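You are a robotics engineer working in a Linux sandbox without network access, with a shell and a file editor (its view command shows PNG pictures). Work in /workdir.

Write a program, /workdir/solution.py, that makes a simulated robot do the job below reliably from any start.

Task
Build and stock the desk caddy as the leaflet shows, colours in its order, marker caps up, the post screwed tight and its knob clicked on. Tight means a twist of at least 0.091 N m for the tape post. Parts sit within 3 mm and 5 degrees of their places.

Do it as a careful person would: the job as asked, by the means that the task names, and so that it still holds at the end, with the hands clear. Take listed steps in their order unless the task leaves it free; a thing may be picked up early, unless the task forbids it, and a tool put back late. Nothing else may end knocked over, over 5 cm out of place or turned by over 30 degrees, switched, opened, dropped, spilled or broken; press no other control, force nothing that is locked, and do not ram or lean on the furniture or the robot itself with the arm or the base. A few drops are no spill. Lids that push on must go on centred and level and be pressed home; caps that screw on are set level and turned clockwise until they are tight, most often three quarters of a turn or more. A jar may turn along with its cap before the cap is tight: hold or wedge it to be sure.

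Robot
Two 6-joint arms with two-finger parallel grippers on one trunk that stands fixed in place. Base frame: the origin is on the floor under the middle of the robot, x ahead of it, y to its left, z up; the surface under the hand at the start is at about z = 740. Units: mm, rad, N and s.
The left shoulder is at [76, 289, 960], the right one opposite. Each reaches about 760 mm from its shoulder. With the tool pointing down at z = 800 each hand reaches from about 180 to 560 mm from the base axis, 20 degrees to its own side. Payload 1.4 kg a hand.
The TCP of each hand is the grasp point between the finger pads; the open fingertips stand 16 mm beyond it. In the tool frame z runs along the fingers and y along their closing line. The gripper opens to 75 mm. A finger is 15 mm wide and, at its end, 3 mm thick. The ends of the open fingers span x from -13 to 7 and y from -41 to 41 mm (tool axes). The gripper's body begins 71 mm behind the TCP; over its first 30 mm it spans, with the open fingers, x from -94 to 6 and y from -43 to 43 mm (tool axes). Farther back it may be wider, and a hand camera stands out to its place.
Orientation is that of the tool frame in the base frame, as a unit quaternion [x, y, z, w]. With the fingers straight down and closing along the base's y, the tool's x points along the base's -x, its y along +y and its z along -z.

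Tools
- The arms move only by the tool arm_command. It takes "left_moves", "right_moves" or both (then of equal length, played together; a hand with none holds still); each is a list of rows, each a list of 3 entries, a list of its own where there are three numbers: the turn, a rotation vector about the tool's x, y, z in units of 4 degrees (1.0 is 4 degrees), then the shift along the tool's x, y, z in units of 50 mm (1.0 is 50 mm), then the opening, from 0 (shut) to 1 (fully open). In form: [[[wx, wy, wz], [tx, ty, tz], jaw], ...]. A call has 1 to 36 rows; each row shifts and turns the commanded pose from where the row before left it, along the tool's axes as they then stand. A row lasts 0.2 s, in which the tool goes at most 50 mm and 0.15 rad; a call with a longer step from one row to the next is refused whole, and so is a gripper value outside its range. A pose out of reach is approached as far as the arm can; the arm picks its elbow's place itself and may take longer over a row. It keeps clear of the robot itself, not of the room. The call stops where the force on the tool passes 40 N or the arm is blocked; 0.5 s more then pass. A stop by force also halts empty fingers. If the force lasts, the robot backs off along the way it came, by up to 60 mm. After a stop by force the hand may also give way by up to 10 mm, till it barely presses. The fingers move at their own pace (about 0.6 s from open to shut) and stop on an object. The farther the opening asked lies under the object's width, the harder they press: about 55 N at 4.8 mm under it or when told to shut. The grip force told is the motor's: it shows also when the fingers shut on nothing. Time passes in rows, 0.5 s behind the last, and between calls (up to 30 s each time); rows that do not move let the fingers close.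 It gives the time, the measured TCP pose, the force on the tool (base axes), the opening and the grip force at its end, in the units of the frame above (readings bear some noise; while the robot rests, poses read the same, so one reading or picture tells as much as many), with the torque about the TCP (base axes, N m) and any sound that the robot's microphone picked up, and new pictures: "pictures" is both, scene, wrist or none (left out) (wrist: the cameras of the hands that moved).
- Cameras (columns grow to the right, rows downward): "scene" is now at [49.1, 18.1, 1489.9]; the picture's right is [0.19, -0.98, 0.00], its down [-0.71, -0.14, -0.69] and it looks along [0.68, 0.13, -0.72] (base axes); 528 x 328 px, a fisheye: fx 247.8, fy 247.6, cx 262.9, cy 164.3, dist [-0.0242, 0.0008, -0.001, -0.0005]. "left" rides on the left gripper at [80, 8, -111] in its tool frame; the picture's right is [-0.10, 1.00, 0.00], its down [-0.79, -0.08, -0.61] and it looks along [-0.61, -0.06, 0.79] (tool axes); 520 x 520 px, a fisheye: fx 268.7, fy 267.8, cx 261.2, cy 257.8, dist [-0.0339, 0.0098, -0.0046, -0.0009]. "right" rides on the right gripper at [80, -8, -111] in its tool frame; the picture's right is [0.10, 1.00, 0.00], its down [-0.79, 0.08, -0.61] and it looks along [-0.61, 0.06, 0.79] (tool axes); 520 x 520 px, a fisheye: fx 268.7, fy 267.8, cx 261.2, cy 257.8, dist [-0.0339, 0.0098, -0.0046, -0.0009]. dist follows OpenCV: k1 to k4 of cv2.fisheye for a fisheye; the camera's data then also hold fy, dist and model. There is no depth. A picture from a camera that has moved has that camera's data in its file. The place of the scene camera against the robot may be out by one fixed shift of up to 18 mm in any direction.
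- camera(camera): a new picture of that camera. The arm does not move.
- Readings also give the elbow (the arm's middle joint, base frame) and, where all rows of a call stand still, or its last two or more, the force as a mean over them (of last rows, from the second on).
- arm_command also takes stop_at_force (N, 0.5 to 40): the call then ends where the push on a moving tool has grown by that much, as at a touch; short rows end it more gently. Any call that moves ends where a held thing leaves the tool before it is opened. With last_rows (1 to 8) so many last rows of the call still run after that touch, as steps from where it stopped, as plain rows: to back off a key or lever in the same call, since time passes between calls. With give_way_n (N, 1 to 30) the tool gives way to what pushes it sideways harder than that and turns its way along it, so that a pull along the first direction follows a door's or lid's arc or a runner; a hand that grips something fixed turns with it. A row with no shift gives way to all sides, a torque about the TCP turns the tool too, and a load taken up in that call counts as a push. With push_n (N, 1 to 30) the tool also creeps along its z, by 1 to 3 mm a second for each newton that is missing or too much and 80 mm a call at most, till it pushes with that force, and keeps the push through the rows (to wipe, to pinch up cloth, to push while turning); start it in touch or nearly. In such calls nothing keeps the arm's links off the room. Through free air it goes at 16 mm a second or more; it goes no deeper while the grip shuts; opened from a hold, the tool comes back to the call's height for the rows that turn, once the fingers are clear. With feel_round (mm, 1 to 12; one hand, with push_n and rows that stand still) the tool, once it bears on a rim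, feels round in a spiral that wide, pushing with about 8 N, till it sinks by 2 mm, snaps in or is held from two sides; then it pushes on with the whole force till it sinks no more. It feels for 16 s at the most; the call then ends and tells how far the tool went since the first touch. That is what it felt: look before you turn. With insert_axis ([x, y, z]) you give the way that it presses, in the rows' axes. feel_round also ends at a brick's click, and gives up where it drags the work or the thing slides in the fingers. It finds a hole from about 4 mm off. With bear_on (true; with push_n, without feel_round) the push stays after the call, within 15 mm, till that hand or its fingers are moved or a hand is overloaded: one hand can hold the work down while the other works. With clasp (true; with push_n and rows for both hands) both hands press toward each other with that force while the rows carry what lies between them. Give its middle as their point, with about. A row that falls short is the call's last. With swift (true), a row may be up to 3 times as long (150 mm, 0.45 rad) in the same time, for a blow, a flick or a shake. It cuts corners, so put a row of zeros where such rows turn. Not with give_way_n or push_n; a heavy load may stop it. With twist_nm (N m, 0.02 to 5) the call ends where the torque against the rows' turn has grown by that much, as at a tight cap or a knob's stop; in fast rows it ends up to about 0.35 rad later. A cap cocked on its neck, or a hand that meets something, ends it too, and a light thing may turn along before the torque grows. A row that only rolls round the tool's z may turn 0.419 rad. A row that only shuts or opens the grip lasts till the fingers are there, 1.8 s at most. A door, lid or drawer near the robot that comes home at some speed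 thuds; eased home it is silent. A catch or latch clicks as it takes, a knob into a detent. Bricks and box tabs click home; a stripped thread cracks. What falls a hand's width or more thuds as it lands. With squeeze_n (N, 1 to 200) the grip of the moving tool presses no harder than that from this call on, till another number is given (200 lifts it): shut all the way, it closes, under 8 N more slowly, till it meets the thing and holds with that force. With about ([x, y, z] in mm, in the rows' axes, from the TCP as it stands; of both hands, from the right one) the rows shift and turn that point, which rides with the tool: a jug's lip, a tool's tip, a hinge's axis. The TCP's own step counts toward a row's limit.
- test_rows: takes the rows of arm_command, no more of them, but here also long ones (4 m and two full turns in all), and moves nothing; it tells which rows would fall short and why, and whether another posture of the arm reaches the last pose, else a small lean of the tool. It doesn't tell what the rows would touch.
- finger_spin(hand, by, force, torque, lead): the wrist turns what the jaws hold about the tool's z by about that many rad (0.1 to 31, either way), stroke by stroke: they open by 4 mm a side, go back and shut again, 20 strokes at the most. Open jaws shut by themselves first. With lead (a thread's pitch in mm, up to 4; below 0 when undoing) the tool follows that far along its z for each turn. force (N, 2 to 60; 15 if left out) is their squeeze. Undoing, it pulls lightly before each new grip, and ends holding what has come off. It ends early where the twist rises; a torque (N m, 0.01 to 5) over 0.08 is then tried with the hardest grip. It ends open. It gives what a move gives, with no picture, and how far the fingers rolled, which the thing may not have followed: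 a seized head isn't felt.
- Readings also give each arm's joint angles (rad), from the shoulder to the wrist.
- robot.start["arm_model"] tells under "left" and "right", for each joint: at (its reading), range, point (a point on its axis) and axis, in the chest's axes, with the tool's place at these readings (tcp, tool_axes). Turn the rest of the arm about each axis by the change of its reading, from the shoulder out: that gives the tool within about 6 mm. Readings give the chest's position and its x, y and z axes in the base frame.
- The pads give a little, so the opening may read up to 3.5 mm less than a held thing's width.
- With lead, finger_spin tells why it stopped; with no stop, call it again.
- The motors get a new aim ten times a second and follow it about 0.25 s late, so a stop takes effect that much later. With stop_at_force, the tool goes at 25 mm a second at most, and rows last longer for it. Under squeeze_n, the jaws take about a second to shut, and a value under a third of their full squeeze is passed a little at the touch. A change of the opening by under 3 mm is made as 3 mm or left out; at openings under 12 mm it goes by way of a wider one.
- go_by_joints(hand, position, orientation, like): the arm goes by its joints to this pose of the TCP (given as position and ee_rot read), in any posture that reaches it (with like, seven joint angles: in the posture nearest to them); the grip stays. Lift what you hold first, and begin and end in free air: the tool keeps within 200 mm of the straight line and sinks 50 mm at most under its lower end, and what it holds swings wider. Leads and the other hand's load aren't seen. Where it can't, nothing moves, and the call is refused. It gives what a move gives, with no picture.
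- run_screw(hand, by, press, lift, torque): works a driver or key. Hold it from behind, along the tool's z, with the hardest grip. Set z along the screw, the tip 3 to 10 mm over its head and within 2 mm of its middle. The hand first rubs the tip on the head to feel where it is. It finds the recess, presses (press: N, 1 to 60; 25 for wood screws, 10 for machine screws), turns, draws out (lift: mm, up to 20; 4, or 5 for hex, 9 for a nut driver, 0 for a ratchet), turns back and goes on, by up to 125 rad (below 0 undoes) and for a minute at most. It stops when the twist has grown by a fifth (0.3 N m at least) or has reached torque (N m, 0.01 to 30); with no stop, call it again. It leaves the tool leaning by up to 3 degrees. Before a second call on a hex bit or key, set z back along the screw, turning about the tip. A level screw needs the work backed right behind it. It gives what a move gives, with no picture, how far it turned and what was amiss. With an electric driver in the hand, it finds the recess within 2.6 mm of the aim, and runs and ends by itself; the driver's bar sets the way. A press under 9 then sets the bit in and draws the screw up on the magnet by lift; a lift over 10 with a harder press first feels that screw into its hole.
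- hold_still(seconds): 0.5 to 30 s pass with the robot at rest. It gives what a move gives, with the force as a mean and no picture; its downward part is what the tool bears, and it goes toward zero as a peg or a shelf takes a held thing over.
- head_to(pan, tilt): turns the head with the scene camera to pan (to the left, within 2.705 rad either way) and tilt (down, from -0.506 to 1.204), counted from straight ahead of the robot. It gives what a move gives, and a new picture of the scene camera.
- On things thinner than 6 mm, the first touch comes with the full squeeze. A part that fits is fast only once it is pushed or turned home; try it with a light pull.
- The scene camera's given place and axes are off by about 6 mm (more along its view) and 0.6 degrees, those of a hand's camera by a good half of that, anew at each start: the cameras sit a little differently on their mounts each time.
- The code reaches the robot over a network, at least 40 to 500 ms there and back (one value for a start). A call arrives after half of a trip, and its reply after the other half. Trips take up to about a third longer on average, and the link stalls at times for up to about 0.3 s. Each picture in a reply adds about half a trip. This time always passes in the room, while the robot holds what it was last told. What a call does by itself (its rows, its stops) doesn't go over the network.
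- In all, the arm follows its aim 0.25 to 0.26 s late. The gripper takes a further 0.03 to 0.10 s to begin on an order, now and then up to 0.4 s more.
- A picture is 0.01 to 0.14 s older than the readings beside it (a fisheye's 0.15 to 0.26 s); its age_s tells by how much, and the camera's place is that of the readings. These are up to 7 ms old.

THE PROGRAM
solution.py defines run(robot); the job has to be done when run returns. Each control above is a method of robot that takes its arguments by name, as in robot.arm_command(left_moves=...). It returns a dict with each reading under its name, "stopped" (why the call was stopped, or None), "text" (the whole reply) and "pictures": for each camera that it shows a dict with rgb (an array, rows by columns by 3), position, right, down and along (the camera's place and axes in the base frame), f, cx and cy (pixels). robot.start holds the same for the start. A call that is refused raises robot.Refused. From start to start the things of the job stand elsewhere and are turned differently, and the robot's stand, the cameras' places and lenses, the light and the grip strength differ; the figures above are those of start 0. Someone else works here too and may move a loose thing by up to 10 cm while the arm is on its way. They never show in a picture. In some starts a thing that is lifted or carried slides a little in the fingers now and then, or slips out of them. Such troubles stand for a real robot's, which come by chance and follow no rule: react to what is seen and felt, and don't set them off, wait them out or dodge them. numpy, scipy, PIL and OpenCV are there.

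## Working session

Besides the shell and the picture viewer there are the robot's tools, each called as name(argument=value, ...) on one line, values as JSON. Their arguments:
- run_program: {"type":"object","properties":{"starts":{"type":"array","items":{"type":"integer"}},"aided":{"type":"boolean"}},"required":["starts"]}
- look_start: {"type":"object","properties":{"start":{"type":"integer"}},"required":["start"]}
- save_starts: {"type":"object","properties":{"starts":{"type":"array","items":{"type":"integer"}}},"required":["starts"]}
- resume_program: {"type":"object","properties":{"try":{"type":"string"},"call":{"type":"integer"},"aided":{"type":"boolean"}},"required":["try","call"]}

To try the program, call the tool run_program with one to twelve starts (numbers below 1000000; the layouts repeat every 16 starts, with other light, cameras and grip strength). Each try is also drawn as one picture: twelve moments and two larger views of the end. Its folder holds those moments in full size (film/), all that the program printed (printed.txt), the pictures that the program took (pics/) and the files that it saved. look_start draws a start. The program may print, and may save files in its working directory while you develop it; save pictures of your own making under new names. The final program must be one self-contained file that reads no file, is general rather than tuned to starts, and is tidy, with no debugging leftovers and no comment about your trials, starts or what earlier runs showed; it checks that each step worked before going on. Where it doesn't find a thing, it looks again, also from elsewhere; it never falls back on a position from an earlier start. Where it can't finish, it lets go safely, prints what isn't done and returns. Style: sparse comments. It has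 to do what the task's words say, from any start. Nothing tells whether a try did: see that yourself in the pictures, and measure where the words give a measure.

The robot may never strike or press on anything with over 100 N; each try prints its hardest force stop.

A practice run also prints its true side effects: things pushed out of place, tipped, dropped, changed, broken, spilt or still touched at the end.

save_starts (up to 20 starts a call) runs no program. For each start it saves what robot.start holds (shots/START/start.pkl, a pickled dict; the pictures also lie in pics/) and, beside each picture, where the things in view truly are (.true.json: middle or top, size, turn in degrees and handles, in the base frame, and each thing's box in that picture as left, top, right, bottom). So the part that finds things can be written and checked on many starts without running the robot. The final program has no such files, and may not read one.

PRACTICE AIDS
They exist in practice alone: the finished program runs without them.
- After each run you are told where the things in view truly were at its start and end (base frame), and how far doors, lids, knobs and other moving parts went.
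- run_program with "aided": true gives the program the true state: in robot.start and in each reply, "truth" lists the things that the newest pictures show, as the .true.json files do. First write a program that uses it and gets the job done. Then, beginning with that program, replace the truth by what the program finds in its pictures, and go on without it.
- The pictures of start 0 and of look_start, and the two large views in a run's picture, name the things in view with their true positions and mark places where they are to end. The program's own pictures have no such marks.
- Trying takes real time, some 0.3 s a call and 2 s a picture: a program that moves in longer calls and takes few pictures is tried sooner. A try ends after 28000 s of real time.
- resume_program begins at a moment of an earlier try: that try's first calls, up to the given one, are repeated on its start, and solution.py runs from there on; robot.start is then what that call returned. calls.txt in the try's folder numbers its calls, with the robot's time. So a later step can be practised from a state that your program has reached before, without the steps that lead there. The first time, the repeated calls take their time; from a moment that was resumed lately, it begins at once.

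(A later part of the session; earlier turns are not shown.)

```bash
cd /workdir; ls runs/051_start359; grep -v -E "stage|entry" runs/051_start359/log.txt | cut -c1-220 | head -150
```

```text
calls.txt
ck_0100.pkl
ck_0311.pkl
film
film.png
learn.pkl
log.txt
ov
pics
printed.txt
solution.py
stiff.pkl
[5] find leaflet (51.1)
[5] find base (59.8)
[5] find long rack (23.5)
[5] find cross rack (25.3)
[5] find marker rack (25.3)
[5] find plate (41.6)
[33] find memo (53.1 51.4)
[33] find knob (62.8)
[33] find post (40.4)
[33] find roll (57.6 53.0 49.6 38.8)
[33] ends post 25.14 2.09
[33] ends long wall -4.30 40.42
[33] ends long wall -2.21 34.46
[33] leaflet {'roll': (['purple', 'orange', 'black', 'white'], np.float64(0.1684351019064585)), 'memo': (['yellow', 'pink'], np.float64(1.1692278389136)), 'marker': (['red', 'blue', 'green'], np.float64(0.304494160413742
[34] plan long wall right 0.57 lean 50.00 (8.4 0.0 48.3) None 
[37]   sight long wall <e0.69 c0.90 s0.66 n259>
[39]   sight long wall <e0.65 c0.50 s0.71 n234>
[40]    settle (-0.7 -0.1 -0.5)
[40]   at grasp (0.5 0.7 0.2 -0.2 0.3 0.2)
[41]   width 4.00 grip 51.40
[43]   held <e0.89 c0.50 s0.52 n146> width 4.00 (-0.6 -0.0 -0.4 0.2 0.3 -0.1)
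[46]   sight base <e0.95 c0.73 s0.54 n338>
[46]   approach <e0.83 c0.50 s0.53 n147> (1.4 2.9 15.5 -0.1 0.2 -0.5) grip (-0.9 -0.2 -0.5 0.2 0.0 0.1)
[48]   sight base <e0.97 c0.73 s0.67 n414>
[48]   approach <e0.89 c0.50 s0.51 n147> (1.0 -2.8 -3.5 -0.4 -0.1 0.2) grip (-0.9 -0.2 -0.5 0.2 -0.0 0.1)
[49]   ready (0.5 0.4 0.8 0.0 -0.0 -0.0)
[50]   touch -1.53 (-2.6 -2.0 2.9)
[53]   level (0.3 0.9 -0.5 0.2 -0.1 -0.2) force (-1.5 -0.1 2.0)
[54]   seen (-0.2 0.7 -0.5 0.3 -0.0 -0.2) force (-1.4 -0.1 1.9)
[58]   sight long wall <e0.66 c0.92 s0.70 n237>
[58]   released (-0.2 0.1 -3.0 -0.4 -0.6 0.1)
[58] TROUBLE the long wall does not sit right
[61] plan long wall right 0.67 lean 50.00 (8.4 0.0 48.3) None 
[64]   sight long wall <e0.71 c0.86 s0.70 n237>
[66]   sight long wall <e0.66 c0.50 s0.75 n227>
[67]    settle (-2.1 -1.6 -2.5)
[68]    settle (-0.1 -0.1 -0.7)
[68]   at grasp (0.6 0.1 0.3 0.1 0.1 0.1)
[69]   width 4.00 grip 51.00
[71]   held <e0.88 c0.50 s0.53 n137> width 4.00 (0.5 0.0 -0.0 0.1 0.9 -0.1)
[74]   sight base <e0.86 c0.60 s0.60 n372>
[74]   approach <e0.81 c0.50 s0.42 n113> (1.5 -1.2 15.6 -0.3 -0.1 -0.3) grip (0.2 -0.1 -0.3 0.2 0.6 0.0)
[76]   sight base <e0.85 c0.57 s0.65 n402>
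[76]   approach <e0.71 c0.50 s0.41 n111> (0.1 -2.9 -0.0 -0.5 -0.1 0.1) grip (0.2 -0.2 -0.3 0.2 0.5 0.0)
[77]   ready (-0.1 -2.1 -1.3 -0.5 -0.1 0.0)
[78]   touch -3.52 (2.7 -0.7 3.4)
[93]   level (-5.3 0.9 8.2 0.3 0.7 0.2) force (0.9 1.8 3.9)
[93] TROUBLE the long wall is not down in its groove
[100]   second look <e0.78 c0.77 s0.87 n381> (4.7 0.3 3.2 -0.1 0.2 -0.1)
[100] === checkpoint 1
[107]   second look <e0.79 c0.77 s0.88 n388> (0.2 0.0 -0.9 -0.0 -0.2 -0.0)
[112]   sight base <e0.40 c0.43 s0.38 n239>
[112]   approach <e0.93 c0.50 s0.51 n135> (-4.9 -8.3 10.5 -0.5 -1.1 0.1) grip (0.1 -0.1 -0.3 0.2 1.3 0.1)
[114]   sight base <e0.66 c0.38 s0.23 n143>
[114]   approach <e0.94 c0.50 s0.50 n129> (-0.8 1.6 -0.7 0.5 -0.5 -0.4) grip (0.1 -0.0 -0.2 0.2 1.3 0.0)
[115]   ready (1.6 0.9 -1.7 -0.2 -0.6 -0.0)
[116]   touch -4.24 (-3.5 -1.0 1.7)
[119]   level (-4.2 3.0 6.5 0.7 0.6 0.1) force (-6.6 -0.5 3.3)
[119] TROUBLE the long wall is not down in its groove
[126]   second look <e0.78 c0.90 s0.87 n380> (5.0 0.1 3.4 -0.0 0.5 -0.1)
[131]   sight base <e0.54 c0.40 s0.33 n204>
[131]   approach <e0.94 c0.50 s0.48 n124> (0.9 -0.6 12.7 -0.3 -1.2 -0.8) grip (-0.0 -0.1 -0.6 0.2 2.6 0.0)
[133]   sight base <e0.49 c0.39 s0.34 n210>
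[133]   approach <e0.94 c0.50 s0.49 n123> (2.1 -2.7 -1.7 0.0 -0.1 0.2) grip (-0.1 -0.1 -0.8 0.2 2.4 0.1)
[134]   ready (1.1 -2.7 -1.8 -0.5 -0.2 0.1)
[135]   touch -3.80 (-1.7 -0.4 2.3)
[138]   level (-2.9 0.4 5.2 0.1 0.1 0.0) force (-8.1 -1.5 5.1)
[138] TROUBLE the long wall is not down in its groove
[145]   second look <e0.76 c0.83 s0.87 n380> (4.5 0.1 3.8 -0.0 0.8 -0.1)
[145] plan long wall right 2.00 lean 53.21 (7.9 -0.0 49.9) (429.9 40.3 744.8) 
[150]   sight long rack <e0.99 c0.79 s0.69 n397>
[150]   approach <e0.91 c0.50 s0.48 n129> (-3.9 1.4 11.2 0.3 2.0 0.1) grip (0.4 0.2 0.4 0.3 4.6 -0.1)
[152]   sight long rack <e0.95 c0.70 s0.73 n420>
[152]   approach <e0.85 c0.50 s0.50 n126> (-2.2 2.1 -2.4 0.4 0.9 -0.0) grip (0.5 0.2 0.6 0.3 4.8 -0.1)
[153]   ready (-0.7 0.3 -1.0 0.2 -0.0 -0.1)
[155]   down (-0.8 0.2 -0.7 0.3 0.2 -0.1) force (-0.8 0.2 4.2)
[159]   sight long wall <e0.65 c0.83 s0.67 n232>
[159]   released (-0.2 -0.1 -0.3 -0.2 0.0 -0.1)
[159] plan long wall right 1.46 lean 30.00 (6.5 0.0 49.9) None 
[162]   sight long wall <e0.80 c0.75 s0.78 n240>
[164]   sight long wall <e0.77 c0.86 s0.78 n243>
[165]    settle (-0.7 0.7 1.0)
[165]   at grasp (-1.0 0.8 -0.6 -0.2 0.0 -0.0)
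[166]   width 4.00 grip 50.50
[168]   held <e0.86 c0.57 s0.49 n167> width 4.00 (2.2 0.0 0.2 0.3 0.6 -0.0)
[168] plan long wall right 2.24 lean 30.65 (4.7 0.0 51.2) (429.9 38.8 745.6) 
[171]   sight long rack <e0.73 c0.76 s0.71 n408>
[171]   approach <e0.86 c0.50 s0.48 n166> (1.4 -0.2 16.4 0.1 -0.1 0.1) grip (2.3 -0.0 0.2 0.3 0.7 0.0)
[173]   sight long rack <e0.88 c0.57 s0.74 n425>
[173]   approach <e0.88 c0.51 s0.47 n160> (-1.4 1.0 -1.3 0.2 0.1 -0.1) grip (2.3 -0.0 0.4 0.3 0.6 0.0)
[174]   ready (-1.0 0.8 0.4 0.2 0.2 -0.1)
[176]   down (0.7 -0.7 -1.6 -0.1 -0.3 -0.1) force (-5.7 -4.4 3.1)
[180]   sight long wall <e0.74 c0.89 s0.70 n272>
[180]   released (-0.7 -0.1 -0.4 -0.1 0.1 0.0)
[180] plan long wall right 1.45 lean 30.00 (6.5 0.0 49.9) None 
[183]   sight long wall <e0.74 c0.84 s0.79 n249>
[185]   sight long wall <e0.74 c0.65 s0.73 n245>
[186]    settle (0.8 0.7 0.2)
[186]   at grasp (-0.8 -0.7 0.2 0.0 0.0 -0.0)
[187]   width 4.00 grip 51.10
[189]   held <e0.84 c0.57 s0.48 n162> width 4.00 (1.4 -0.0 -1.1 0.3 0.4 -0.0)
[189] plan long wall right 2.23 lean 30.38 (4.8 -0.0 49.6) (429.5 38.8 745.6) 
[192]   sight long rack <e0.84 c0.62 s0.74 n424>
[192]   approach <e0.86 c0.50 s0.50 n171> (-1.7 1.2 11.0 0.4 0.3 -0.1) grip (1.3 -0.0 -1.1 0.3 0.4 -0.0)
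[194]   sight long rack <e0.88 c0.63 s0.77 n441>
[194]   approach <e0.86 c0.63 s0.49 n167> (-1.7 1.2 -1.9 0.3 0.2 -0.1) grip (1.3 -0.0 -1.0 0.3 0.5 -0.0)
[195]   ready (-1.6 0.5 -0.5 0.2 0.2 -0.0)
[197]   down (-0.3 0.6 -1.5 0.0 0.1 0.0) force (-2.7 -2.9 3.0)
[201]   sight long wall <e0.80 c0.87 s0.78 n247>
[201]   released (0.3 -0.2 -1.6 -0.7 0.4 -0.0)
[201] plan long wall right 1.45 lean 30.00 (6.5 0.0 49.9) None 
[204]   sight long wall <e0.78 c0.86 s0.79 n249>
[206]   sight long wall <e0.76 c0.67 s0.78 n245>
[207]    settle (-1.6 -0.6 -2.5)
[208]    settle (0.1 0.9 -0.1)
[208]   at grasp (-0.7 -0.0 0.5 -0.0 -0.0 -0.1)
[209]   width 4.00 grip 50.70
[211]   held <e0.83 c0.61 s0.49 n166> width 4.00 (0.1 0.0 -1.3 0.4 0.3 -0.3)
[211] TROUBLE the long wall can't be had the right way
[218]   second look <e0.75 c0.79 s0.87 n362> (2.3 0.0 0.7 0.0 -0.0 -0.0)
[218] plan long wall right 1.99 lean 30.29 (4.2 0.0 50.5) (429.4 38.9 745.9) 
[223]   sight long rack <e0.83 c0.75 s0.72 n413>
[223]   approach <e0.85 c0.55 s0.48 n163> (0.2 0.7 11.8 0.2 0.2 0.2) grip (0.3 0.1 -1.3 0.4 0.3 -0.3)
[225]   sight long rack <e0.85 c0.70 s0.75 n431>
[225]   approach <e0.89 c0.50 s0.47 n160> (0.1 1.0 -1.2 0.3 0.4 0.2) grip (0.2 0.1 -1.3 0.4 0.5 -0.3)
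[226]   ready (-1.7 0.4 -2.4 0.4 0.3 -0.2)
[232]   down (1.1 0.5 -1.5 0.2 -0.3 0.1) force (-0.1 -0.2 1.6)
[236]   sight long wall <e0.81 c0.68 s0.75 n248>
[236]   released (0.3 0.6 -1.3 -0.4 0.0 0.0)
[236] plan long wall right 1.45 lean 30.00 (6.5 0.0 49.9) None 
[239]   sight long wall <e0.79 c0.83 s0.79 n249>
[241]   sight long wall <e0.75 c0.73 s0.75 n245>
[242]    settle (-0.8 -0.8 0.0)
[242]   at grasp (0.7 0.6 -0.4 0.1 -0.2 -0.0)
[243]   width 4.00 grip 50.90
[245]   held <e0.86 c0.51 s0.46 n151> width 4.00 (-0.8 0.1 0.6 0.3 0.5 -0.1)
[245] plan long wall right 2.24 lean 30.47 (7.5 0.1 50.0) (429.4 38.6 746.4) 
[248]   sight long rack <e0.83 c0.69 s0.67 n384>
[248]   approach <e0.85 c0.53 s0.47 n159> (-1.0 -0.5 13.5 0.1 0.8 -0.2) grip (-0.7 0.2 1.9 0.2 1.0 -0.0)
[250]   sight long rack <e0.83 c0.64 s0.79 n454>
[250]   approach <e0.87 c0.61 s0.47 n161> (-0.2 1.1 -2.0 0.1 0.3 -0.1) grip (-0.7 0.2 1.9 0.3 0.9 -0.0)
[251]   ready (0.3 0.6 -1.9 0.0 0.1 0.0)
[253]   down (-0.2 0.8 -2.8 0.2 0.2 0.1) force (-2.2 -0.5 2.4)
[257]   sight long wall <e0.78 c0.69 s0.79 n250>
[257]   released (0.2 0.1 -1.1 -0.9 0.2 0.1)
[257] plan long wall right 1.45 lean 30.00 (6.5 0.0 49.9) None 
[260]   sight long wall <e0.74 c0.82 s0.79 n249>
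[262]   sight long wall <e0.76 c0.74 s0.73 n245>
[263]    settle (0.6 -0.6 -0.2)
[263]   at grasp (0.5 -0.6 -0.1 -0.0 -0.1 0.1)
```

```bash
cd /workdir; sed -n 58,80p dev/src/k_handler.py; cat dev/src/i_rig.py; cat dev/harness.sh
```

```text
        sources = [self.source(arm, thing) for arm, thing in product(self.arms, () if loaded else things)]
        direct = [Plan(*best_grasp([source, targets[source.arm]], GRASPS[kind]), source.arm, source.thing) for source in sources]
        yield [plan for plan in direct if plan.score > 0.6]
        ends = {arm: target.priced(GRASPS[kind]) for arm, target in targets.items()}
        least = 0.6 + max((plan.score for plan in direct), default=-np.inf)
        for grasps in (GRASPS[kind], GRASPS[kind] + AWKWARD[kind]):
            starts = [(arm, arm.held, [self.hold_of(arm)]) for arm in loaded] + [(s.arm, s.thing, s.priced(grasps)) for s in sources]
            yield [plan for start in starts for plan in self.detours(*start, site, ends, least)]
            yield direct
        yield self.handovers(starts, ends)
        ways_on = [s for s in self.stopovers(things[0])[:12] if self.onward(things[0], s, ends) > -np.inf]
        yield self.handovers(starts, {arm: sum((self.target(arm, things[0], s).priced(GRASPS[kind]) for s in ways_on), []) for arm in self.arms})

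    def handovers(self, starts, takes):
        meetings = [(arm, thing, best_meeting(arm, thing, grasps, self.other(arm), takes[self.other(arm)])) for arm, thing, grasps in starts]
        return [Plan(meeting.score, meeting.given, arm, thing, None, takes[self.other(arm)]) for arm, thing, meeting in meetings if meeting]

    @staticmethod
    def onward(thing, stopover, ends, beat=-np.inf):
        """How well a thing can be taken from a stopover with one of the grasps that suit its site."""
        return max(best_grasp([Station(arm, thing, stopover.pose(), 28 + stopover.top)], grasps, beat)[0] for arm, grasps in ends.items())

    def plan(self, things, site):
# ---------------------------------------------------------------- the robot

HEAD_TILT = 1.05


def tool_pose(side, place, yaw=0.0, lean=0.0, roll=0.0):
    """A pose of the left hand, or its mirror image for the right: turned, leaning forward and rolled by so many degrees."""
    return frame(np.multiply(place, (1, side, 1)), rot(Z, side * yaw * DEG) @ rot(Y, -lean * DEG) @ rot(X, -side * roll * DEG) @ DOWN)


ASIDE, SHOWING = ((190, 500, 1010), 50), ((370, 90, 1010), 0, 20)


class Rig:
    """Moves the arms and takes pictures, keeping the estimate up to date."""

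    def __init__(self, robot):
        self.robot, self.world = robot, World()
        self.arms = [Arm(self.world, name, robot.start) for name in ("left", "right")]
        self.head, self.sounds, self.errand, self.attempt = None, "", None, 0

    def call(self, tool, **arguments):
        reply = getattr(self.robot, tool)(**arguments)
        odd(tool, reply); record(self, tool, reply)  #D
        self.sounds += str(reply.get("heard")) * ("heard" in reply)
        for arm in self.arms:
            arm.read(reply)
        if reply["stopped"]:
            for arm in self.arms:
                if arm.name + "_moves" in arguments:
                    self.lose_command(arm)
        for arm in self.arms:
            if arm.held and (arm.width < arm.grasp.width / 2 - 1 or "left the tool" in str(reply["stopped"]) and arm.name + "_moves" in arguments):
                thing, arm.held = arm.held, None
                thing.parent, thing.local, thing.known = None, shifted(thing.pose(), (TABLE - thing.lowest()) * Z), False
                raise Trouble(f"the {thing} has slipped out of the hand")
        return reply

    def lose_command(self, arm):
        """After a stop the robot goes on from about where the hand is."""
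        arm.command = linkage(arm.side, arm.q)[0]

    def other(self, arm):
        return self.arms[arm is self.arms[0]]

    def look(self, arm=None):
        """Takes in a picture of a hand's camera, or of the head's."""
        if arm:
            reply = self.call("arm_command", **{arm.name + "_moves": arm.rows([arm.command])}, pictures="wrist")
            picture = Picture(reply["pictures"][arm.name], arm.camera)
        else:
            data = (self.robot.camera(camera="scene") if self.head else self.call("head_to", pan=0, tilt=HEAD_TILT))["pictures"]["scene"]
            self.head = self.head or Body(self.world, "camera", None, None, camera_pose(data), loose(11, 11, 0.6, 0.6))
            picture = Picture(data, self.head)
        snap(self, picture)  #D
        self.world.look(picture)
        show(self, picture)  #D
        return picture

    def sync(self, arm):
        """Makes the commanded pose exactly known again; the hand has to be in free air."""
        here = linkage(arm.side, np.clip(arm.q + arm.trim, JOINT_LOW + 0.01, JOINT_HIGH - 0.01))[0]
        with suppress(self.robot.Refused):
            self.call("go_by_joints", hand=arm.name, position=here[:3, 3].tolist(), orientation=Rotation.from_matrix(here[:3, :3]).as_quat().tolist())
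            arm.command, arm.push = here, np.zeros(6)

    def play(self, arm, rows, **options):
        """Runs rows; False if the robot has stopped them."""
        for i in range(0, len(rows), 36):
            if self.call("arm_command", **{arm.name + "_moves": rows[i:i + 36]}, **options)["stopped"]:
                return False
        return True

    def follow(self, arm, qs, free=True, newtons=0.0):
        """Takes the joints through a series of angles, one row each."""
        done = self.play(arm, arm.rows(arm.lead(qs, newtons)) + arm.rows([arm.command]))
        if done and free and np.abs(arm.aim - arm.q).max() > 0.06:
            note("SHORT", (arm.aim - arm.q) * 1000)  #D
            self.lose_command(arm)
            arm.berth += 4
            return False
        if done and free:
            arm.learn()
        return done

    def trace(self, arm, tools, free=True, newtons=0.0):
        return self.follow(arm, arm.joints_to(np.array(tools))[0], free, newtons)

    def line(self, arm, tool, stride=12.0, free=True):
        """Moves the tool straight to a pose, slowing down at the end."""
        start = arm.pose()
        step = twist(inverse(start) @ tool)
        length = max(norm(step[:3]), 250 * norm(step[3:]), 0.1)
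        left = np.r_[np.arange(9, length, stride)[::-1], 5, 2.5, 1, 0]
        return self.trace(arm, [blend(tool, start, t) for t in left[left < length] / length], free)

    def settle(self, arm, tool):
        for tolerance in (1.5, 2, 3, 6):
            if not self.line(arm, tool, 8):
                break
            note("   settle", arm.pose()[:3, 3] - tool[:3, 3])  #D
            if norm(arm.pose()[:3, 3] - tool[:3, 3]) < tolerance:
                return
        raise Trouble(f"the {arm.name} hand has met something")

    def bodies(self, arm):
        """The convex bodies that go with a hand as it moves."""
        load = carried(arm.held, arm.held.local) if arm.held else []
        return hand_solids(arm.width if arm.held else max(arm.width, arm.jaw)) + load

    def travel(self, arm, tool, alone=True):
        """Takes the tool to a pose, round everything in the way."""
        if alone:
            self.step_aside(self.other(arm))
        self.errand = arm, tool
        self.sync(arm)
        goal = arm.joints_to(tool)[0]
        path = plan_path(arm, goal, self.bodies(arm))
        if path is None:
            raise Trouble(f"no free way for the {arm.name} hand")
        ending = goal + np.outer((0.45, 0.2, 0.07, 0), np.r_[[arm.angles()], path][-2] - goal)
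        if not self.follow(arm, np.r_[path[:-1], ending]):
            raise Trouble(f"the {arm.name} hand was stopped on its way")

    def note_mishap(self):
        if self.errand:
            self.errand[0].mishaps.append(self.errand[1])
        self.errand = None

    def forget_mishaps(self):
        self.errand = None
        for arm in self.arms:
            arm.mishaps.clear()

    def is_aside(self, arm):
        return norm(arm.pose()[:3, 3] - tool_pose(arm.side, *ASIDE)[:3, 3]) < 40

    def step_aside(self, arm):
        if not self.is_aside(arm):
            self.sync(arm)
            path = plan_path(arm, arm.joints_to(tool_pose(arm.side, *ASIDE))[0], self.bodies(arm))
            if path is None or not self.follow(arm, path):
                raise Trouble(f"the {arm.name} hand can't get out of the way")

    def set_jaw(self, arm, opening, squeeze=200):
        arm.jaw = float(opening)
        self.play(arm, arm.rows([arm.command] * (5 if squeeze < 200 else 2)), squeeze_n=squeeze)

    def relax(self, arm):
        """Takes the command back to where the hand is, so that it presses on nothing."""
        arm.push = np.zeros(6)
        self.play(arm, arm.rows([linkage(arm.side, arm.q + arm.trim)[0]]))
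cat > /workdir/solution.py <<EOT
import sys; sys.path.insert(0,'/workdir/dev')
from lib import *
def run(robot):
    job,first=begin(robot${1:+,'$1'}); job.run()
EOT
```

```bash
cd /workdir; cat dev/err.py; python dev/err.py tmp/ends49_50.txt | tail -40; head -30 tmp/ends49_50.txt; sed -n 1,110p dev/src/b_parts.py
```

```text
import numpy as np,sys
G=-37.3; S=np.array((-81.7,-52.6,-23.6,81.7))+G; PX=(S[2]+S[3])/2
W=[[(G,25),(G,-25)],[(s,0) for s in S],[(PX,0)],[(PX+h,0) for h in(-32,0,32)],[((S[0]+S[1])/2,0),((S[1]+S[2])/2,0)],[(106.5,0)]]
A=[]
for line in open(sys.argv[1]):
    s,t=line.split(':'); g=[np.array(p.split(),float) for p in t.split('|')]; b=g[0]
    def errs(yaw):
        a=np.radians(yaw); R=np.array([[np.cos(a),-np.sin(a)],[np.sin(a),np.cos(a)]]); out=[]
        for p,w in zip(g[1:],W):
            d=((p.reshape(-1,2)-b[:2])@R)[:,None]-np.array(w); k=np.linalg.norm(d,axis=-1).argmin(1); out.append(d[np.arange(len(d)),k][np.argsort(k,kind='stable')])
        return out
    yaw=min(b[2]+np.linspace(-.5,.5,11),key=lambda y:sum((e**2).sum() for i,e in enumerate(errs(y)) if i in(0,1,5)))
    e=errs(yaw); f=lambda E:' '.join('(%4.1f %4.1f)'%tuple(v) for v in E)
    print(s,'cross x',' '.join('%4.1f'%v for v in e[1][:,0]),'| plate',f(e[2]),'| mk',f(e[3]),'| memo',f(e[4]),'| worst %.1f'%max(np.linalg.norm(E,axis=1).max() for E in e))
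    A.append(np.r_[e[1],e[2],e[3],e[4],e[5].mean(0)[None]])
A=np.array(A); np.set_printoptions(precision=1,suppress=True,linewidth=200); print('cross x4, plate, markers x3, memos x2, rolls\nmean',A.mean(0).T,'\nsd',A.std(0).T,sep='\n')
300 cross x -0.5 -0.2 -0.8 -0.7 | plate (-1.8 -0.6) | mk (-1.2 -0.8) (-1.8 -0.6) (-1.4 -0.4) | memo (-0.6 -2.2) ( 0.6 -1.2) | worst 2.3
301 cross x -0.5 -0.5 -1.4 -0.1 | plate ( 0.2  0.2) | mk ( 0.1  0.1) ( 0.2  0.2) ( 1.3  0.4) | memo (-1.9 -1.4) (-0.8 -1.4) | worst 2.4
302 cross x  0.5  0.1  0.7  0.7 | plate ( 0.2 -0.7) | mk ( 0.4 -0.1) ( 0.0  0.3) (-0.0 -1.2) | memo ( 0.3 -0.3) (-0.1 -0.4) | worst 1.4
303 cross x -0.1 -0.2  0.8  0.6 | plate ( 0.2 -0.7) | mk ( 0.2 -0.3) ( 0.2 -0.7) (-0.7 -0.0) | memo (-0.7 -1.4) ( 0.3 -1.7) | worst 1.7
304 cross x -0.0 -0.1 -0.1  0.6 | plate ( 0.3  1.2) | mk ( 1.3  1.0) (-0.7  1.2) ( 0.3  1.4) | memo ( 1.4 -1.5) (-1.7 -1.1) | worst 2.0
305 cross x -0.4 -0.2 -0.8  0.2 | plate ( 0.2  0.2) | mk (-0.0  1.1) (-0.8  0.4) ( 0.7  1.3) | memo ( 0.1 -1.2) (-1.7 -1.4) | worst 2.2
306 cross x -0.1  0.8 -0.1  0.6 | plate ( 1.3  0.2) | mk ( 1.3  1.4) ( 1.3  0.2) ( 1.3  1.1) | memo ( 0.4 -0.4) ( 0.4  0.6) | worst 1.9
307 cross x -0.1 -0.1 -0.2  0.2 | plate ( 1.0  0.1) | mk (-0.0 -0.6) ( 0.0 -0.2) ( 1.2 -0.5) | memo ( 0.2 -1.4) (-1.3 -0.1) | worst 1.4
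308 cross x -0.4  0.1 -0.3 -0.5 | plate (-1.0 -0.2) | mk (-0.5  0.1) (-1.0 -0.2) (-1.2  0.5) | memo (-1.8 -0.8) ( 0.7 -1.1) | worst 2.0
309 cross x -1.1 -0.9 -0.6  0.0 | plate (-0.7  1.2) | mk (-1.1  0.3) (-0.7  1.2) (-1.4  1.1) | memo (-2.5 -0.2) (-1.4 -1.1) | worst 2.5
310 cross x -0.6 -0.5 -0.4 -0.0 | plate (-0.7  1.0) | mk ( 0.2  1.4) (-1.6  2.1) (-0.4  1.5) | memo (-0.0  1.5) ( 1.1  1.2) | worst 2.6
311 cross x -0.2 -0.2 -0.2 -0.4 | plate ( 0.3  1.4) | mk (-0.8  0.9) ( 0.3  1.4) (-0.6  1.9) | memo (-0.8 -2.0) ( 0.2 -2.5) | worst 2.5
312 cross x  0.5 -0.5 -0.4 -0.2 | plate (-1.9  1.1) | mk (-2.0  1.1) (-0.8  0.2) (-0.7  0.1) | memo (-1.0  0.3) ( 0.2 -1.0) | worst 2.3
313 cross x  0.2  0.3 -0.5  0.1 | plate ( 0.4  2.0) | mk ( 1.2  1.8) ( 0.4  2.0) ( 0.8  3.0) | memo (-1.5 -0.9) (-1.3 -0.5) | worst 3.1
314 cross x  0.3 -0.5  0.6 -0.1 | plate ( 1.3 -0.8) | mk ( 0.1 -0.3) ( 0.2  0.1) ( 0.4 -0.4) | memo (-0.2  0.7) ( 1.1 -1.0) | worst 1.5
315 cross x  0.3  0.3  0.5  0.8 | plate ( 1.1  1.3) | mk ( 0.9  1.0) ( 1.1  1.3) ( 0.1  2.4) | memo (-0.0 -0.6) ( 1.1 -0.5) | worst 2.4
320 cross x -0.1 -0.1 -0.1 -0.4 | plate (-1.7  0.3) | mk (-0.8  0.4) (-0.7  0.3) (-0.7  0.2) | memo ( 1.4 -0.6) (-0.6  0.5) | worst 1.8
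321 cross x -0.7 -0.5 -0.4 -1.1 | plate (-1.6  2.1) | mk (-0.8  1.6) (-1.6  2.1) (-1.4  1.5) | memo (-2.3 -1.1) (-1.2 -1.5) | worst 2.6
323 cross x  0.2  0.2 -0.2 -0.0 | plate (-1.2  0.7) | mk (-0.0 -0.1) (-1.0 -0.3) (-1.4  1.6) | memo ( 0.4 -1.1) ( 0.2 -0.9) | worst 2.2
324 cross x -0.6 -0.1 -0.5 -0.5 | plate (-0.8  0.9) | mk (-1.5  0.7) (-1.9  0.1) (-1.0  1.3) | memo (-2.1 -0.9) ( 0.5 -1.5) | worst 2.2
326 cross x -0.1  0.1 -0.6 -1.0 | plate (-1.7  1.3) | mk (-1.9  1.7) (-2.7  1.5) (-2.3  2.1) | memo ( 0.5 -0.1) ( 0.5 -2.0) | worst 3.1
327 cross x -0.1  0.8 -0.1 -0.4 | plate ( 0.3  0.3) | mk ( 0.2  0.5) ( 0.3  0.3) ( 1.3  0.1) | memo (-1.7 -1.1) ( 0.3 -1.2) | worst 2.0
329 cross x  0.2  0.3  0.5  0.9 | plate ( 1.3  0.8) | mk ( 0.1  0.8) ( 0.3  0.9) ( 0.6  1.1) | memo ( 0.6 -0.7) (-0.1 -0.1) | worst 1.5
331 cross x -0.5 -0.5 -0.4 -0.2 | plate (-0.8  0.1) | mk ( 0.1  0.1) (-0.9  1.1) (-0.7  0.2) | memo (-0.9 -1.1) (-0.8 -1.3) | worst 1.5
cross x4, plate, markers x3, memos x2, rolls
mean
[[-0.2 -0.1 -0.2 -0.  -0.2 -0.2 -0.5 -0.2 -0.5 -0.2 -0.3]
 [ 0.   0.1  0.1  0.1  0.6  0.6  0.6  0.9 -0.8 -0.9  0.1]]

sd
[[0.4 0.4 0.5 0.5 1.  0.9 1.  1.  1.1 0.9 0.4]
 [0.4 0.6 0.5 0.5 0.8 0.7 0.8 1.  0.8 0.8 0.4]]
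300:467 129 -99|448 171 498 162|459 86 476 190 481 218 486 247|468 139|473 170 468 139 463 107|482 233 478 203|449 24 449 25 450 25
301:470 -36 -96|449 4 499 -1|481 83 479 54 476 26 465 -80|471 -28|474 4 471 -28 468 -61|479 70 476 40|459 -141 460 -141 460 -142
302:464 99 -102|447 141|488 215 482 187 476 158 454 55|465 107|472 138 466 107 458 76|485 201 479 173|442 -6 443 -5 441 -6 442 -5
303:421 65 -88|395 101|416 184 417 155 418 125 423 20|420 73|419 105 420 73 422 42|415 170 416 140|426 -42 425 -41 426 -42 426 -41
304:404 -32 -89|378 4 429 6|405 -77 403 29 402 58 401 87|405 -24|404 7 405 -23 406 -56|400 71 401 45|406 -139 407 -138 407 -139
305:480 -3 -81|449 30 499 38|462 115 466 86 471 58 487 -47|479 5|475 37 479 6 485 -27|463 100 467 73|496 -108 496 -108 496 -108
306:423 -136 -88|397 -100 447 -98|425 -181 421 -75 420 -47 419 -17|423 -129|423 -97 423 -129 425 -161|419 -32 421 -61|426 -242 427 -243 427 -243
307:537 81 -105|523 124 571 110|568 196 560 168 553 140 525 38|539 88|547 120 539 89 530 57|563 182 557 155|509 -21 509 -21 509 -21
308:469 19 -78|437 51 486 61|445 136 451 107 457 79 478 -24|467 28|461 59 467 28 474 -3|447 123 453 92|490 -85 490 -85 490 -85
309:489 33 -83|459 67 509 74|495 -11 481 94 477 123 473 152|489 42|484 74 489 42 493 11|475 139 478 109|502 -72 502 -71 503 -72
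310:482 96 -84|454 131|488 52 476 157 473 186 470 215|482 105|479 136 483 106 486 73|472 200 475 170|494 -10 495 -9 494 -9 494 -9
311:544 -79 -87|517 -43 567 -40|546 -123 541 -18 540 11 538 40|545 -71|543 -38 545 -71 547 -102|537 26 538 -4|548 -186 549 -185 549 -185
312:421 -35 -95|400 5 450 0|417 -79 427 26 430 55 432 83|423 -25|426 7 422 -26 419 -58|431 70 427 40|412 -141 411 -141 412 -141
313:501 103 -83|472 137|487 221 491 192 494 164 508 59|502 111|498 142 502 111 507 79|487 208 491 179|514 -2 515 -2 515 -2 514 -3
314:435 48 84|406 14 456 8|422 -70 426 -42 429 -12 440 92|435 41|431 8 434 40 438 72|423 -56 428 -26|446 153 447 153 447 153
315:532 -22 -96|561 12 511 17|545 96 542 67 539 38 528 -67|534 -15|537 17 534 -15 532 -46|542 82 539 52|522 -128 522 -127 522 -128
320:403 -32 -88|377 5 427 6|404 -76 401 29 400 58 399 87|403 -22|402 9 403 -23 404 -55|399 71 401 44|407 -138 406 -138 407 -138
321:474 -4 -84|445 31 496 36|479 -47 468 57 465 86 461 115|475 6|471 37 475 6 478 -26|461 102 464 72|486 -110 487 -109 487 -109
323:528 77 -105|513 119 562 107|558 192 550 164 544 136 517 34|531 86|538 116 530 86 524 55|553 178 546 150|501 -26 502 -26 502 -26
324:470 19 -78|437 50 487 61|479 -24 457 79 451 107 445 136|469 28|462 60 468 29 476 -3|447 123 453 92|491 -85 493 -85 492 -85
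326:488 98 -82|458 132|494 55 480 159 476 187 472 216|488 108|484 140 488 109 493 77|474 201 476 172|502 -7 502 -6 502 -6 502 -7
327:551 -78 -88|575 -40 524 -42|553 -122 549 -17 548 11 547 41|551 -70|550 -38 551 -70 552 -103|546 28 547 -3|554 -185 556 -184 555 -184
329:500 106 -83|471 140|493 166 490 195 486 224 505 61|500 113|496 146 500 114 504 82|487 209 491 181|512 1 513 0 513 1 513 1
331:530 -21 -95|558 14 509 19|541 98 538 69 536 40 526 -65|531 -12|534 19 532 -12 528 -44|539 84 536 55|520 -126 519 -127 519 -127
# ---------------------------------------------------------------- parts

TABLE = 740.0
BASE_TOP, GROOVE_FLOOR, GROOVE_X, GROOVE_Y, STUD_X = 13.5, 7.5, -37.3, 25.0, 106.5
WALL_TOP, SLOTS = 56.8, (-81.7, -52.6, -23.6, 81.7)
HOLES = (-32.0, 0.0, 32.0)
RACK_FLOOR, LONG_RACK, CROSS_RACK, MARKER_RACK = 4.0, (-21, 21), (-57, -19, 19, 57), (-46, 0, 46)
POST_RADIUS, POST_LENGTH, POST_FOOT, KNOB_RADIUS = 13.2, 67.0, 1.8, 18.6
ROLL_HEIGHT, MARKER_RADIUS = 15.0, 6.45
LEAFLET_SIZE, LEAFLET_LEAN, LEAFLET_DEPTH = (427.0, 304.0), 29.5 * DEG, 192.0
PALETTES = {"roll": ("black", "orange", "purple", "white"), "memo": ("pink", "yellow"), "marker": ("blue", "green", "red")}
# Where the leaflet's panels draw the parts of a kind, in the order of their places on the caddy.
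DRAWN = {
    "roll": [[(-21.8, 131.7), (-21.8, 146.7), (79.8, 135.3), (79.8, 150)]],
    "memo": [[(18.8, 66.3), (26.8, 64.7)], [(116.8, 46.3), (127.2, 46.3)]],
    "marker": [[(-64.5, 62.3), (-55.8, 61.3), (-47.2, 59.7)], [(36.8, 69.7), (46.5, 68), (55.5, 66)]],
}
UPRIGHT = (X, Z, -Y)
FULL_OPENING = 75.0
DECK_CORNER, MAST = (165, 430, 860), (-50, 0)
DECK = Solid(corners((-100, -DECK_CORNER[1], TABLE), DECK_CORNER))
CAMERA_SOLIDS = [Solid(corners((70, -22, -134), (104, 22, -99))), Solid(rod((-15, 0, -116), (85, 0, -116), 12))]


def base_shape():
    shape = Shape().box((-141, -48, 0), (141, 48, BASE_TOP))
    for y in (-GROOVE_Y, GROOVE_Y):
        shape.prism(rectangle((GROOVE_X - 94.1, y - 3.1), (GROOVE_X + 94.1, y + 3.1)), 0, BASE_TOP, hole=True)
    shape.lathe([(3, BASE_TOP), (3, 23), (0.8, 26)], STUD_X)
    return shape.paint(grid(np.linspace(-132, 132, 12), (-40, -10, 10, 40), [BASE_TOP]), Z)


def long_wall_shape():
    outline, top = [(-93.5, 0), (93.5, 0), (93.5, WALL_TOP)], WALL_TOP
    for x in SLOTS[::-1]:
        outline += [(x + 4.5, top), (x + 3, top - 1.5), (x + 3, 31.6), (x - 3, 31.6), (x - 3, top - 1.5), (x - 4.5, top)]
    shape = Shape().prism(outline + [(-93.5, top)], -2.5, 2.5, UPRIGHT).fill(corners((-93.5, -2.5, 0), (93.5, 2.5, 31.6)))
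    for a, b in zip((-96.5,) + SLOTS, SLOTS + (96.5,)):
        shape.fill(corners((a + 3, -2.5, 30), (b - 3, 2.5, top)))
    for side in (-1, 1):
        shape.paint(grid((-88, -67, -38, -8, 15, 40, 67, 88), [2.5 * side], (22, 45)), side * Y)
    return shape.paint(grid((-67, -38, -8, 15, 40, 67), [0], [top]), Z)


def cross_wall_shape():
    arch = [(39 * np.cos(a), 51.4 + 14.4 * np.sin(a)) for a in np.linspace(0, np.pi, 19)]
    outline = [(-39, 0)]
    for x in (-GROOVE_Y, GROOVE_Y):
        outline += [(x - 3.05, 0), (x - 3.05, 26), (x + 3.05, 26), (x + 3.05, 0)]
    shape = Shape().prism(outline + [(39, 0)] + arch, -2.5, 2.5, UPRIGHT)
    shape.fill([(x, y, z) for x, z in arch[::2] + [(-39, 26), (39, 26)] for y in (-2.5, 2.5)])
    for a, b in ((-39, -28.05), (-21.95, 21.95), (28.05, 39)):
        shape.fill(corners((a, -2.5, 0), (b, 2.5, 28)))
    for side in (-1, 1):
        shape.paint(grid((-30, -10, 10, 30), [2.5 * side], (36, 52)), side * Y)
    return shape.paint(np.array([(x, 0, z) for x, z in arch[5:14:2]]), Z)


def rack_shape(x, y, z, grooves=(), reach=0.0):
    shape = Shape().box((-x, -y, 0), (x, y, z))
    for at in grooves:
        shape.prism(rectangle((-reach, at - 3), (reach, at + 3)), 0, z, hole=True)
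    top = np.r_[grid(np.linspace(5 - x, x - 5, 6), (5 - y, y - 5), [z]), grid((5 - x, x - 5), np.linspace(5 - y, y - 5, 5), [z])]
    return shape.paint(top, Z)


def plate_shape():
    half = [(21.5, 0), (21.5, 6.3), (27.7, 6.3), (27.7, 16)]
    shape = Shape().prism(half + [(-y, z) for y, z in half[::-1]], -49.5, 49.5, (Y, Z, X))
    shape.fill(corners((-49.5, -27.7, 6.3), (49.5, 27.7, 16))).fill(corners((-49.5, -21.5, 0), (49.5, 21.5, 7)))
    for x in HOLES:
        shape.circle(7.2, 16, 1, x, hole=True).circle(7.2, 0, -1, x, hole=True)
    shape.paint(grid((-43, -16, 16, 43), (-14, 14), [0]), -Z)
    return shape.paint(np.r_[grid((-43, -21, 0, 21, 43), (-21, 21), [16]), grid((-16, 16), [0], [16])], Z)


def post_shape():
    r, h = POST_RADIUS, POST_LENGTH
    shape = Shape().lathe([(r - 0.5, POST_FOOT), (r, POST_FOOT + 0.5), (r, h - 3), (r - 2.3, h)]).fill(rod(0 * Z, 3 * Z, 6))
    shape.circle(r - 0.5, POST_FOOT, -1).circle(r - 2.3, h, 1)
    shape.lathe([(3.9, h), (3.9, h + 9), (2.9, h + 10.2)]).circle(2.9, h + 10.2, 1)
    for z in (8, 24, 40, 54):
        shape.paint(r * spokes(10) + z * Z, spokes(10))
    return shape


def knob_shape():
    r = KNOB_RADIUS
    shape = Shape().lathe([(r - 0.4, 0), (r, 0.8), (r, 10.5), (14.9, 17.4), (5.9, 19.6)])
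    shape.circle(r - 0.4, 0, -1).circle(4.1, 0, -1, hole=True).circle(14.9, 17.4, 1)
    return shape.paint(9 * spokes(8) + 19 * Z, Z).paint(11 * spokes(8), -Z).paint(r * spokes(8) + 6 * Z, spokes(8))


def roll_shape():
    shape = Shape().cylinder(21, 0, ROLL_HEIGHT).circle(14.4, ROLL_HEIGHT, 1, hole=True)
    return shape.paint(18.8 * spokes(16) + ROLL_HEIGHT * Z, Z).paint(21 * spokes(16) + 7.5 * Z, spokes(16))


def memo_shape():
    shape = Shape().box((-10.35, -20.8, 0), (10.35, 20.8, 77.8)).paint(grid((-5, 5), (-15, 0, 15), [77.8]), Z)
    for side in (-1, 1):
        shape.paint(grid([10.35 * side], (-14, 14), (10, 40, 68)), side * X)
        shape.paint(grid([0], [20.8 * side], (10, 40, 68)), side * Y)
    return shape


def marker_shape():
    r = MARKER_RADIUS
    shape = Shape().lathe([(r - 0.8, 0), (r, 1), (r, 119.3), (r - 1, 122.3)]).circle(r - 0.8, 0, -1).circle(r - 1, 122.3, 1)
    for z in (44.3, 76.6, 83.3):
```

```bash
cd /workdir; cat dev/src/f_arm.py; grep -v -E "stage|entry" runs/051_start359/log.txt | cut -c1-200 | sed -n 150,215p
```

```text
# ---------------------------------------------------------------- the arms

FRICTION_BAND = np.array([4.6, 14.5, 8, 5.3, 7.2, 7.4]) * 1e-3
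STIFFNESS = np.array([80.0, 80, 80, 40, 15, 15])
OFFSETS, FLEX, PLAY, STAND, WANDER = (slice(6 * i, 6 * i + 6) for i in range(5))
WANDER_SPREAD = np.array([0.08, 0.05, 0.05, 0.1, 0.08, 0.08]) * DEG
BALL_RADIUS = 48.0
BALL = Solid(BALL_RADIUS * unit(grid(*[(-1, 0, 1)] * 3)))


def read_pose(reply, name):
    return frame(reply[name + "_position"], Rotation.from_quat(reply[name + "_ee_rot"]).as_matrix())


def camera_pose(data):
    u, _, vt = np.linalg.svd(np.array([data["right"], data["down"], data["along"]], float).T)
    return frame(data["position"], u @ vt)


class Arm:
    """Where a hand truly is: its joint readings, corrected by errors that the pictures reveal."""

    def __init__(self, world, name, start):
        self.world, self.name, self.side = world, name, 1 if name == "left" else -1
        self.errors = np.zeros(30)
        self.errors[FLEX] = np.array([0, 0.04, 0.04, 0.5, 0.9, 0]) * DEG
        self.errors[PLAY] = np.array([-0.16, -0.04, 0, 0, -0.04, -0.05]) * DEG
        self.at = world.enrol(self, np.r_[np.array([1, 1, 1, 2.5, 2, 2.5, 0, 0.06, 0.08, 0.25, 0.6, 0.5]) * DEG,
                                          np.full(6, 0.03 * DEG), loose(9, 9, 0.5, 0.01), WANDER_SPREAD])
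        self.lag, self.push, self.trim, self.band = np.zeros(6), np.zeros(6), np.zeros(6), FRICTION_BAND
        self.command, self.jaw, self.held, self.grasp, self.berth = read_pose(start, name), FULL_OPENING, None, None, 2.0
        self.mishaps = []
        self.q = self.aim = joints_for(self.side, self.command)[0]
        mount = inverse(read_pose(start, name)) @ camera_pose(start["pictures"][name])
        self.camera = Body(world, "camera", None, self, mount, loose(2.8, 2.8, 0.35, 0.35))
        self.fingers = [Body(world, kind, None, self, np.eye(4)) for kind in ("left finger", "right finger")]
        self.palm = Body(world, "palm", None, self, np.eye(4))
        self.read(start)
        world.arms.append(self)

    def read(self, reply):
        q = joints_for(self.side, read_pose(reply, self.name))[0]
        self.lag = np.clip(self.lag + (q - self.q) / 0.003, -1, 1)
        self.unsettle(np.exp(-np.maximum(np.abs(q - self.q) - 0.001, 0) / 0.02))
        self.q, self.width = q, reply[self.name + "_gripper_width"]
        self.force, self.torque = np.array(reply[self.name + "_force"]), np.array(reply[self.name + "_wrist_torque"])
        self.grip = reply[self.name + "_grip_force"]  #D
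        for finger, sign in zip(self.fingers, (-1, 1)):
            finger.local = frame(sign * self.width / 2 * Y)
        self.cached = None

    def unsettle(self, kept, more=1.0):
        at = slice(self.at.start + WANDER.start, self.at.stop)
        self.errors[WANDER] *= kept
        self.world.forget(at, kept * np.ones(6), more * WANDER_SPREAD * np.sqrt(1 - kept ** 2))
        self.cached = None

    def nudge(self, d):
        self.errors += d
        self.cached = None

    def stand(self):
        return frame(shoulder(self.side)) @ motion(self.errors[STAND]) @ frame(-shoulder(self.side))

    def bias(self, q):
        return self.errors[OFFSETS] + self.errors[FLEX] * joint_loads(self.side, q)

    def true_pose(self, q):
        return self.stand() @ linkage(self.side, q + self.bias(q))[0]

    def joints_to(self, T):
        """The angles at which the tool truly has this pose, and the stretch left."""
        q, spare = joints_for(self.side, inverse(self.stand()) @ T)
        return q - self.bias(q - self.bias(q)), spare

    def state(self):
        if self.cached is None:
            loads = joint_loads(self.side, self.q)
            T, points, axes = linkage(self.side, self.angles() + self.bias(self.q))
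            stand = self.stand()
            points, axes = apply(stand, points), axes @ stand[:3, :3].T
            J = np.r_[np.cross(points, axes).T, axes.T]
            self.cached = stand @ T, np.c_[J, J * loads, J * self.lag, adjoint(frame(shoulder(self.side))), J]
        return self.cached

    def pose(self):
        return self.state()[0]

    def jacobian(self):
        J = np.zeros((6, len(self.world.covariance)))
        J[:, self.at] = self.state()[1]
        return J

    def balls(self, q):
        """The centres of balls that cover the links between the shoulder and the hand."""
        _, P, axes = linkage(self.side, q + self.bias(q))
        elbow, wrist, hand = P[..., 2, :], P[..., 3, :], P[..., 4, :]
        bend = elbow + FOREARM[0] * spin(2, -self.side * q[..., 0]) @ spin(1, q[..., 1] + q[..., 2]) @ X
        centres = [P[..., 1, :] + t * (elbow - P[..., 1, :]) for t in (0.4, 0.6, 0.8, 1)] + [wrist, hand]
        centres += [wrist + t * (bend - wrist) for t in (0.2, 0.4, 0.6, 0.8, 1)] + [hand + 58 * self.side * axes[..., 4, :]]
        return apply(self.stand(), np.stack(centres, -2))

    def solids(self):
        """The convex bodies of the whole arm, each with its owner and pose."""
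        hand = [(body, solid, body.pose()) for body in self.fingers + [self.palm] for solid in body.shape.solids]
        return hand + [(self, BALL, frame(centre)) for centre in self.balls(self.q)]

    def blockers(self, picture):
        if picture.camera is self.camera:
            return [entry + (1.5,) for entry in self.solids() if entry[0] is not self and entry[1] not in CAMERA_SOLIDS]
        return [entry + (4.0,) for entry in self.solids()]

    def mishaps_at(self, tools):
        """How often things have gone wrong lately with the tool about at each of some poses."""
        return sum((norm(tools[:, :3, 3] - T[:3, 3]) < 30) & ((tools[:, :3, :3] * T[:3, :3]).sum((1, 2)) > 2.9) for T in self.mishaps)

    def angles(self):
        """The readings, corrected by the joints' present play."""
        return self.q + self.errors[PLAY] * self.lag + self.errors[WANDER]

    def lead(self, qs, newtons=0.0):
        """The poses to command so that the joints go through these angles in spite of play and friction, pressing down if held up."""
        poses, last = [], self.angles()
        for q in qs:
            self.push = np.where(np.abs(q - last) > 0.0007, np.sign(q - last), 0.6 * self.push)
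            self.aim, last = q - self.errors[PLAY] * np.where(np.abs(self.push) == 1, self.push, self.lag) - self.errors[WANDER], q
            T, points, axes = linkage(self.side, q)
            strain = newtons * np.cross(axes, points - T[:3, 3])[:, 2] / 1000 / STIFFNESS
            poses.append(linkage(self.side, np.clip(self.aim + self.band * self.push + self.trim + strain, JOINT_LOW, JOINT_HIGH))[0])
        return poses

    def learn(self):
        """Adapts the allowance for friction to where a free move has ended."""
        with open("learn.pkl", "ab") as f: pickle.dump((LOG["calls"], self.side, self.aim, self.q, self.push, self.band, self.trim), f)  #D
        miss = np.clip(self.aim - self.q, -0.01, 0.01) * (np.abs(self.push) == 1)
        self.band = np.clip(self.band + 0.04 * miss * self.push, 0.5 * FRICTION_BAND, 2 * FRICTION_BAND)
        self.trim += 0.04 * miss

    def rows(self, poses):
        """The rows that take the command through these poses."""
        rows = []
        for T in poses:
            start, step = self.command, twist(inverse(self.command) @ T)
            count = int(max(norm(step[:3]) / 49, norm(step[3:]) / 0.147)) + 1
            for k in range(count):
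                following = blend(start, T, (k + 1) / count)
                step, self.command = twist(inverse(self.command) @ following), following
                rows.append([(step[3:] / (4 * DEG)).tolist(), (step[:3] / 50).tolist(), self.jaw / FULL_OPENING])
        return rows
[263]   at grasp (0.5 -0.6 -0.1 -0.0 -0.1 0.1)
[264]   width 4.00 grip 50.60
[266]   held <e0.83 c0.58 s0.47 n157> width 4.00 (-0.4 0.0 0.5 0.2 0.3 -0.0)
[266] plan long wall right 2.24 lean 30.31 (7.1 0.0 50.1) (429.6 38.6 746.6) 
[269]   sight long rack <e0.78 c0.77 s0.74 n423>
[269]   approach <e0.83 c0.38 s0.47 n159> (-0.6 -0.7 14.4 0.0 0.1 -0.1) grip (-0.3 0.1 1.1 0.2 0.5 0.0)
[271]   sight long rack <e0.77 c0.63 s0.79 n453>
[271]   approach <e0.89 c0.49 s0.47 n161> (-0.9 0.3 -2.0 0.2 0.2 -0.1) grip (-0.3 0.1 1.4 0.2 0.4 -0.0)
[272]   ready (-0.9 -0.2 -1.8 0.1 0.2 -0.2)
[274]   down (-0.2 -0.2 -2.9 0.2 0.1 -0.1) force (0.8 1.0 3.1)
[278]   sight long wall <e0.74 c0.85 s0.79 n241>
[278]   released (0.2 0.6 -0.1 -0.8 -0.6 0.1)
[278] plan long wall right 1.45 lean 30.00 (6.5 0.0 49.9) None 
[281]   sight long wall <e0.74 c0.76 s0.80 n251>
[283]   sight long wall <e0.75 c0.67 s0.74 n247>
[284]    settle (0.4 0.9 1.1)
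[284]   at grasp (-1.4 -0.3 -0.5 0.1 -0.3 -0.1)
[285]   width 4.00 grip 50.60
[287]   held <e0.85 c0.51 s0.49 n169> width 4.00 (0.9 -0.1 -0.3 0.1 -0.0 0.1)
[287] TROUBLE the long wall can't be had the right way
[294]   second look <e0.74 c0.86 s0.88 n362> (2.2 0.0 1.4 0.0 -0.1 -0.0)
[299]   sight base <e0.75 c0.26 s0.29 n179>
[299]   approach <e0.88 c0.61 s0.47 n173> (2.6 4.7 15.6 0.9 0.1 -0.1) grip (1.2 0.1 1.3 0.3 0.1 -0.0)
[301]   sight base <e0.75 c0.25 s0.29 n180>
[301]   approach <e0.85 c0.55 s0.49 n165> (3.6 1.1 -0.7 0.0 -0.3 -0.5) grip (1.2 0.1 1.2 0.3 0.2 -0.0)
[302]   ready (0.9 0.2 2.5 -0.3 -0.2 0.0)
[303]   touch -3.31 (0.3 -0.4 2.3)
[306]   level (-1.6 -0.3 -1.1 -0.2 -0.1 -0.0) force (-6.0 -1.7 0.2)
[307]   seen (-3.3 -0.2 -1.5 -0.1 0.7 -0.1) force (-5.4 -1.8 1.2)
[311]   sight long wall <e0.54 c0.86 s0.80 n245>
[311]   released (-0.0 -1.3 -0.2 -2.1 -1.2 0.8)
[311] === checkpoint 2
```

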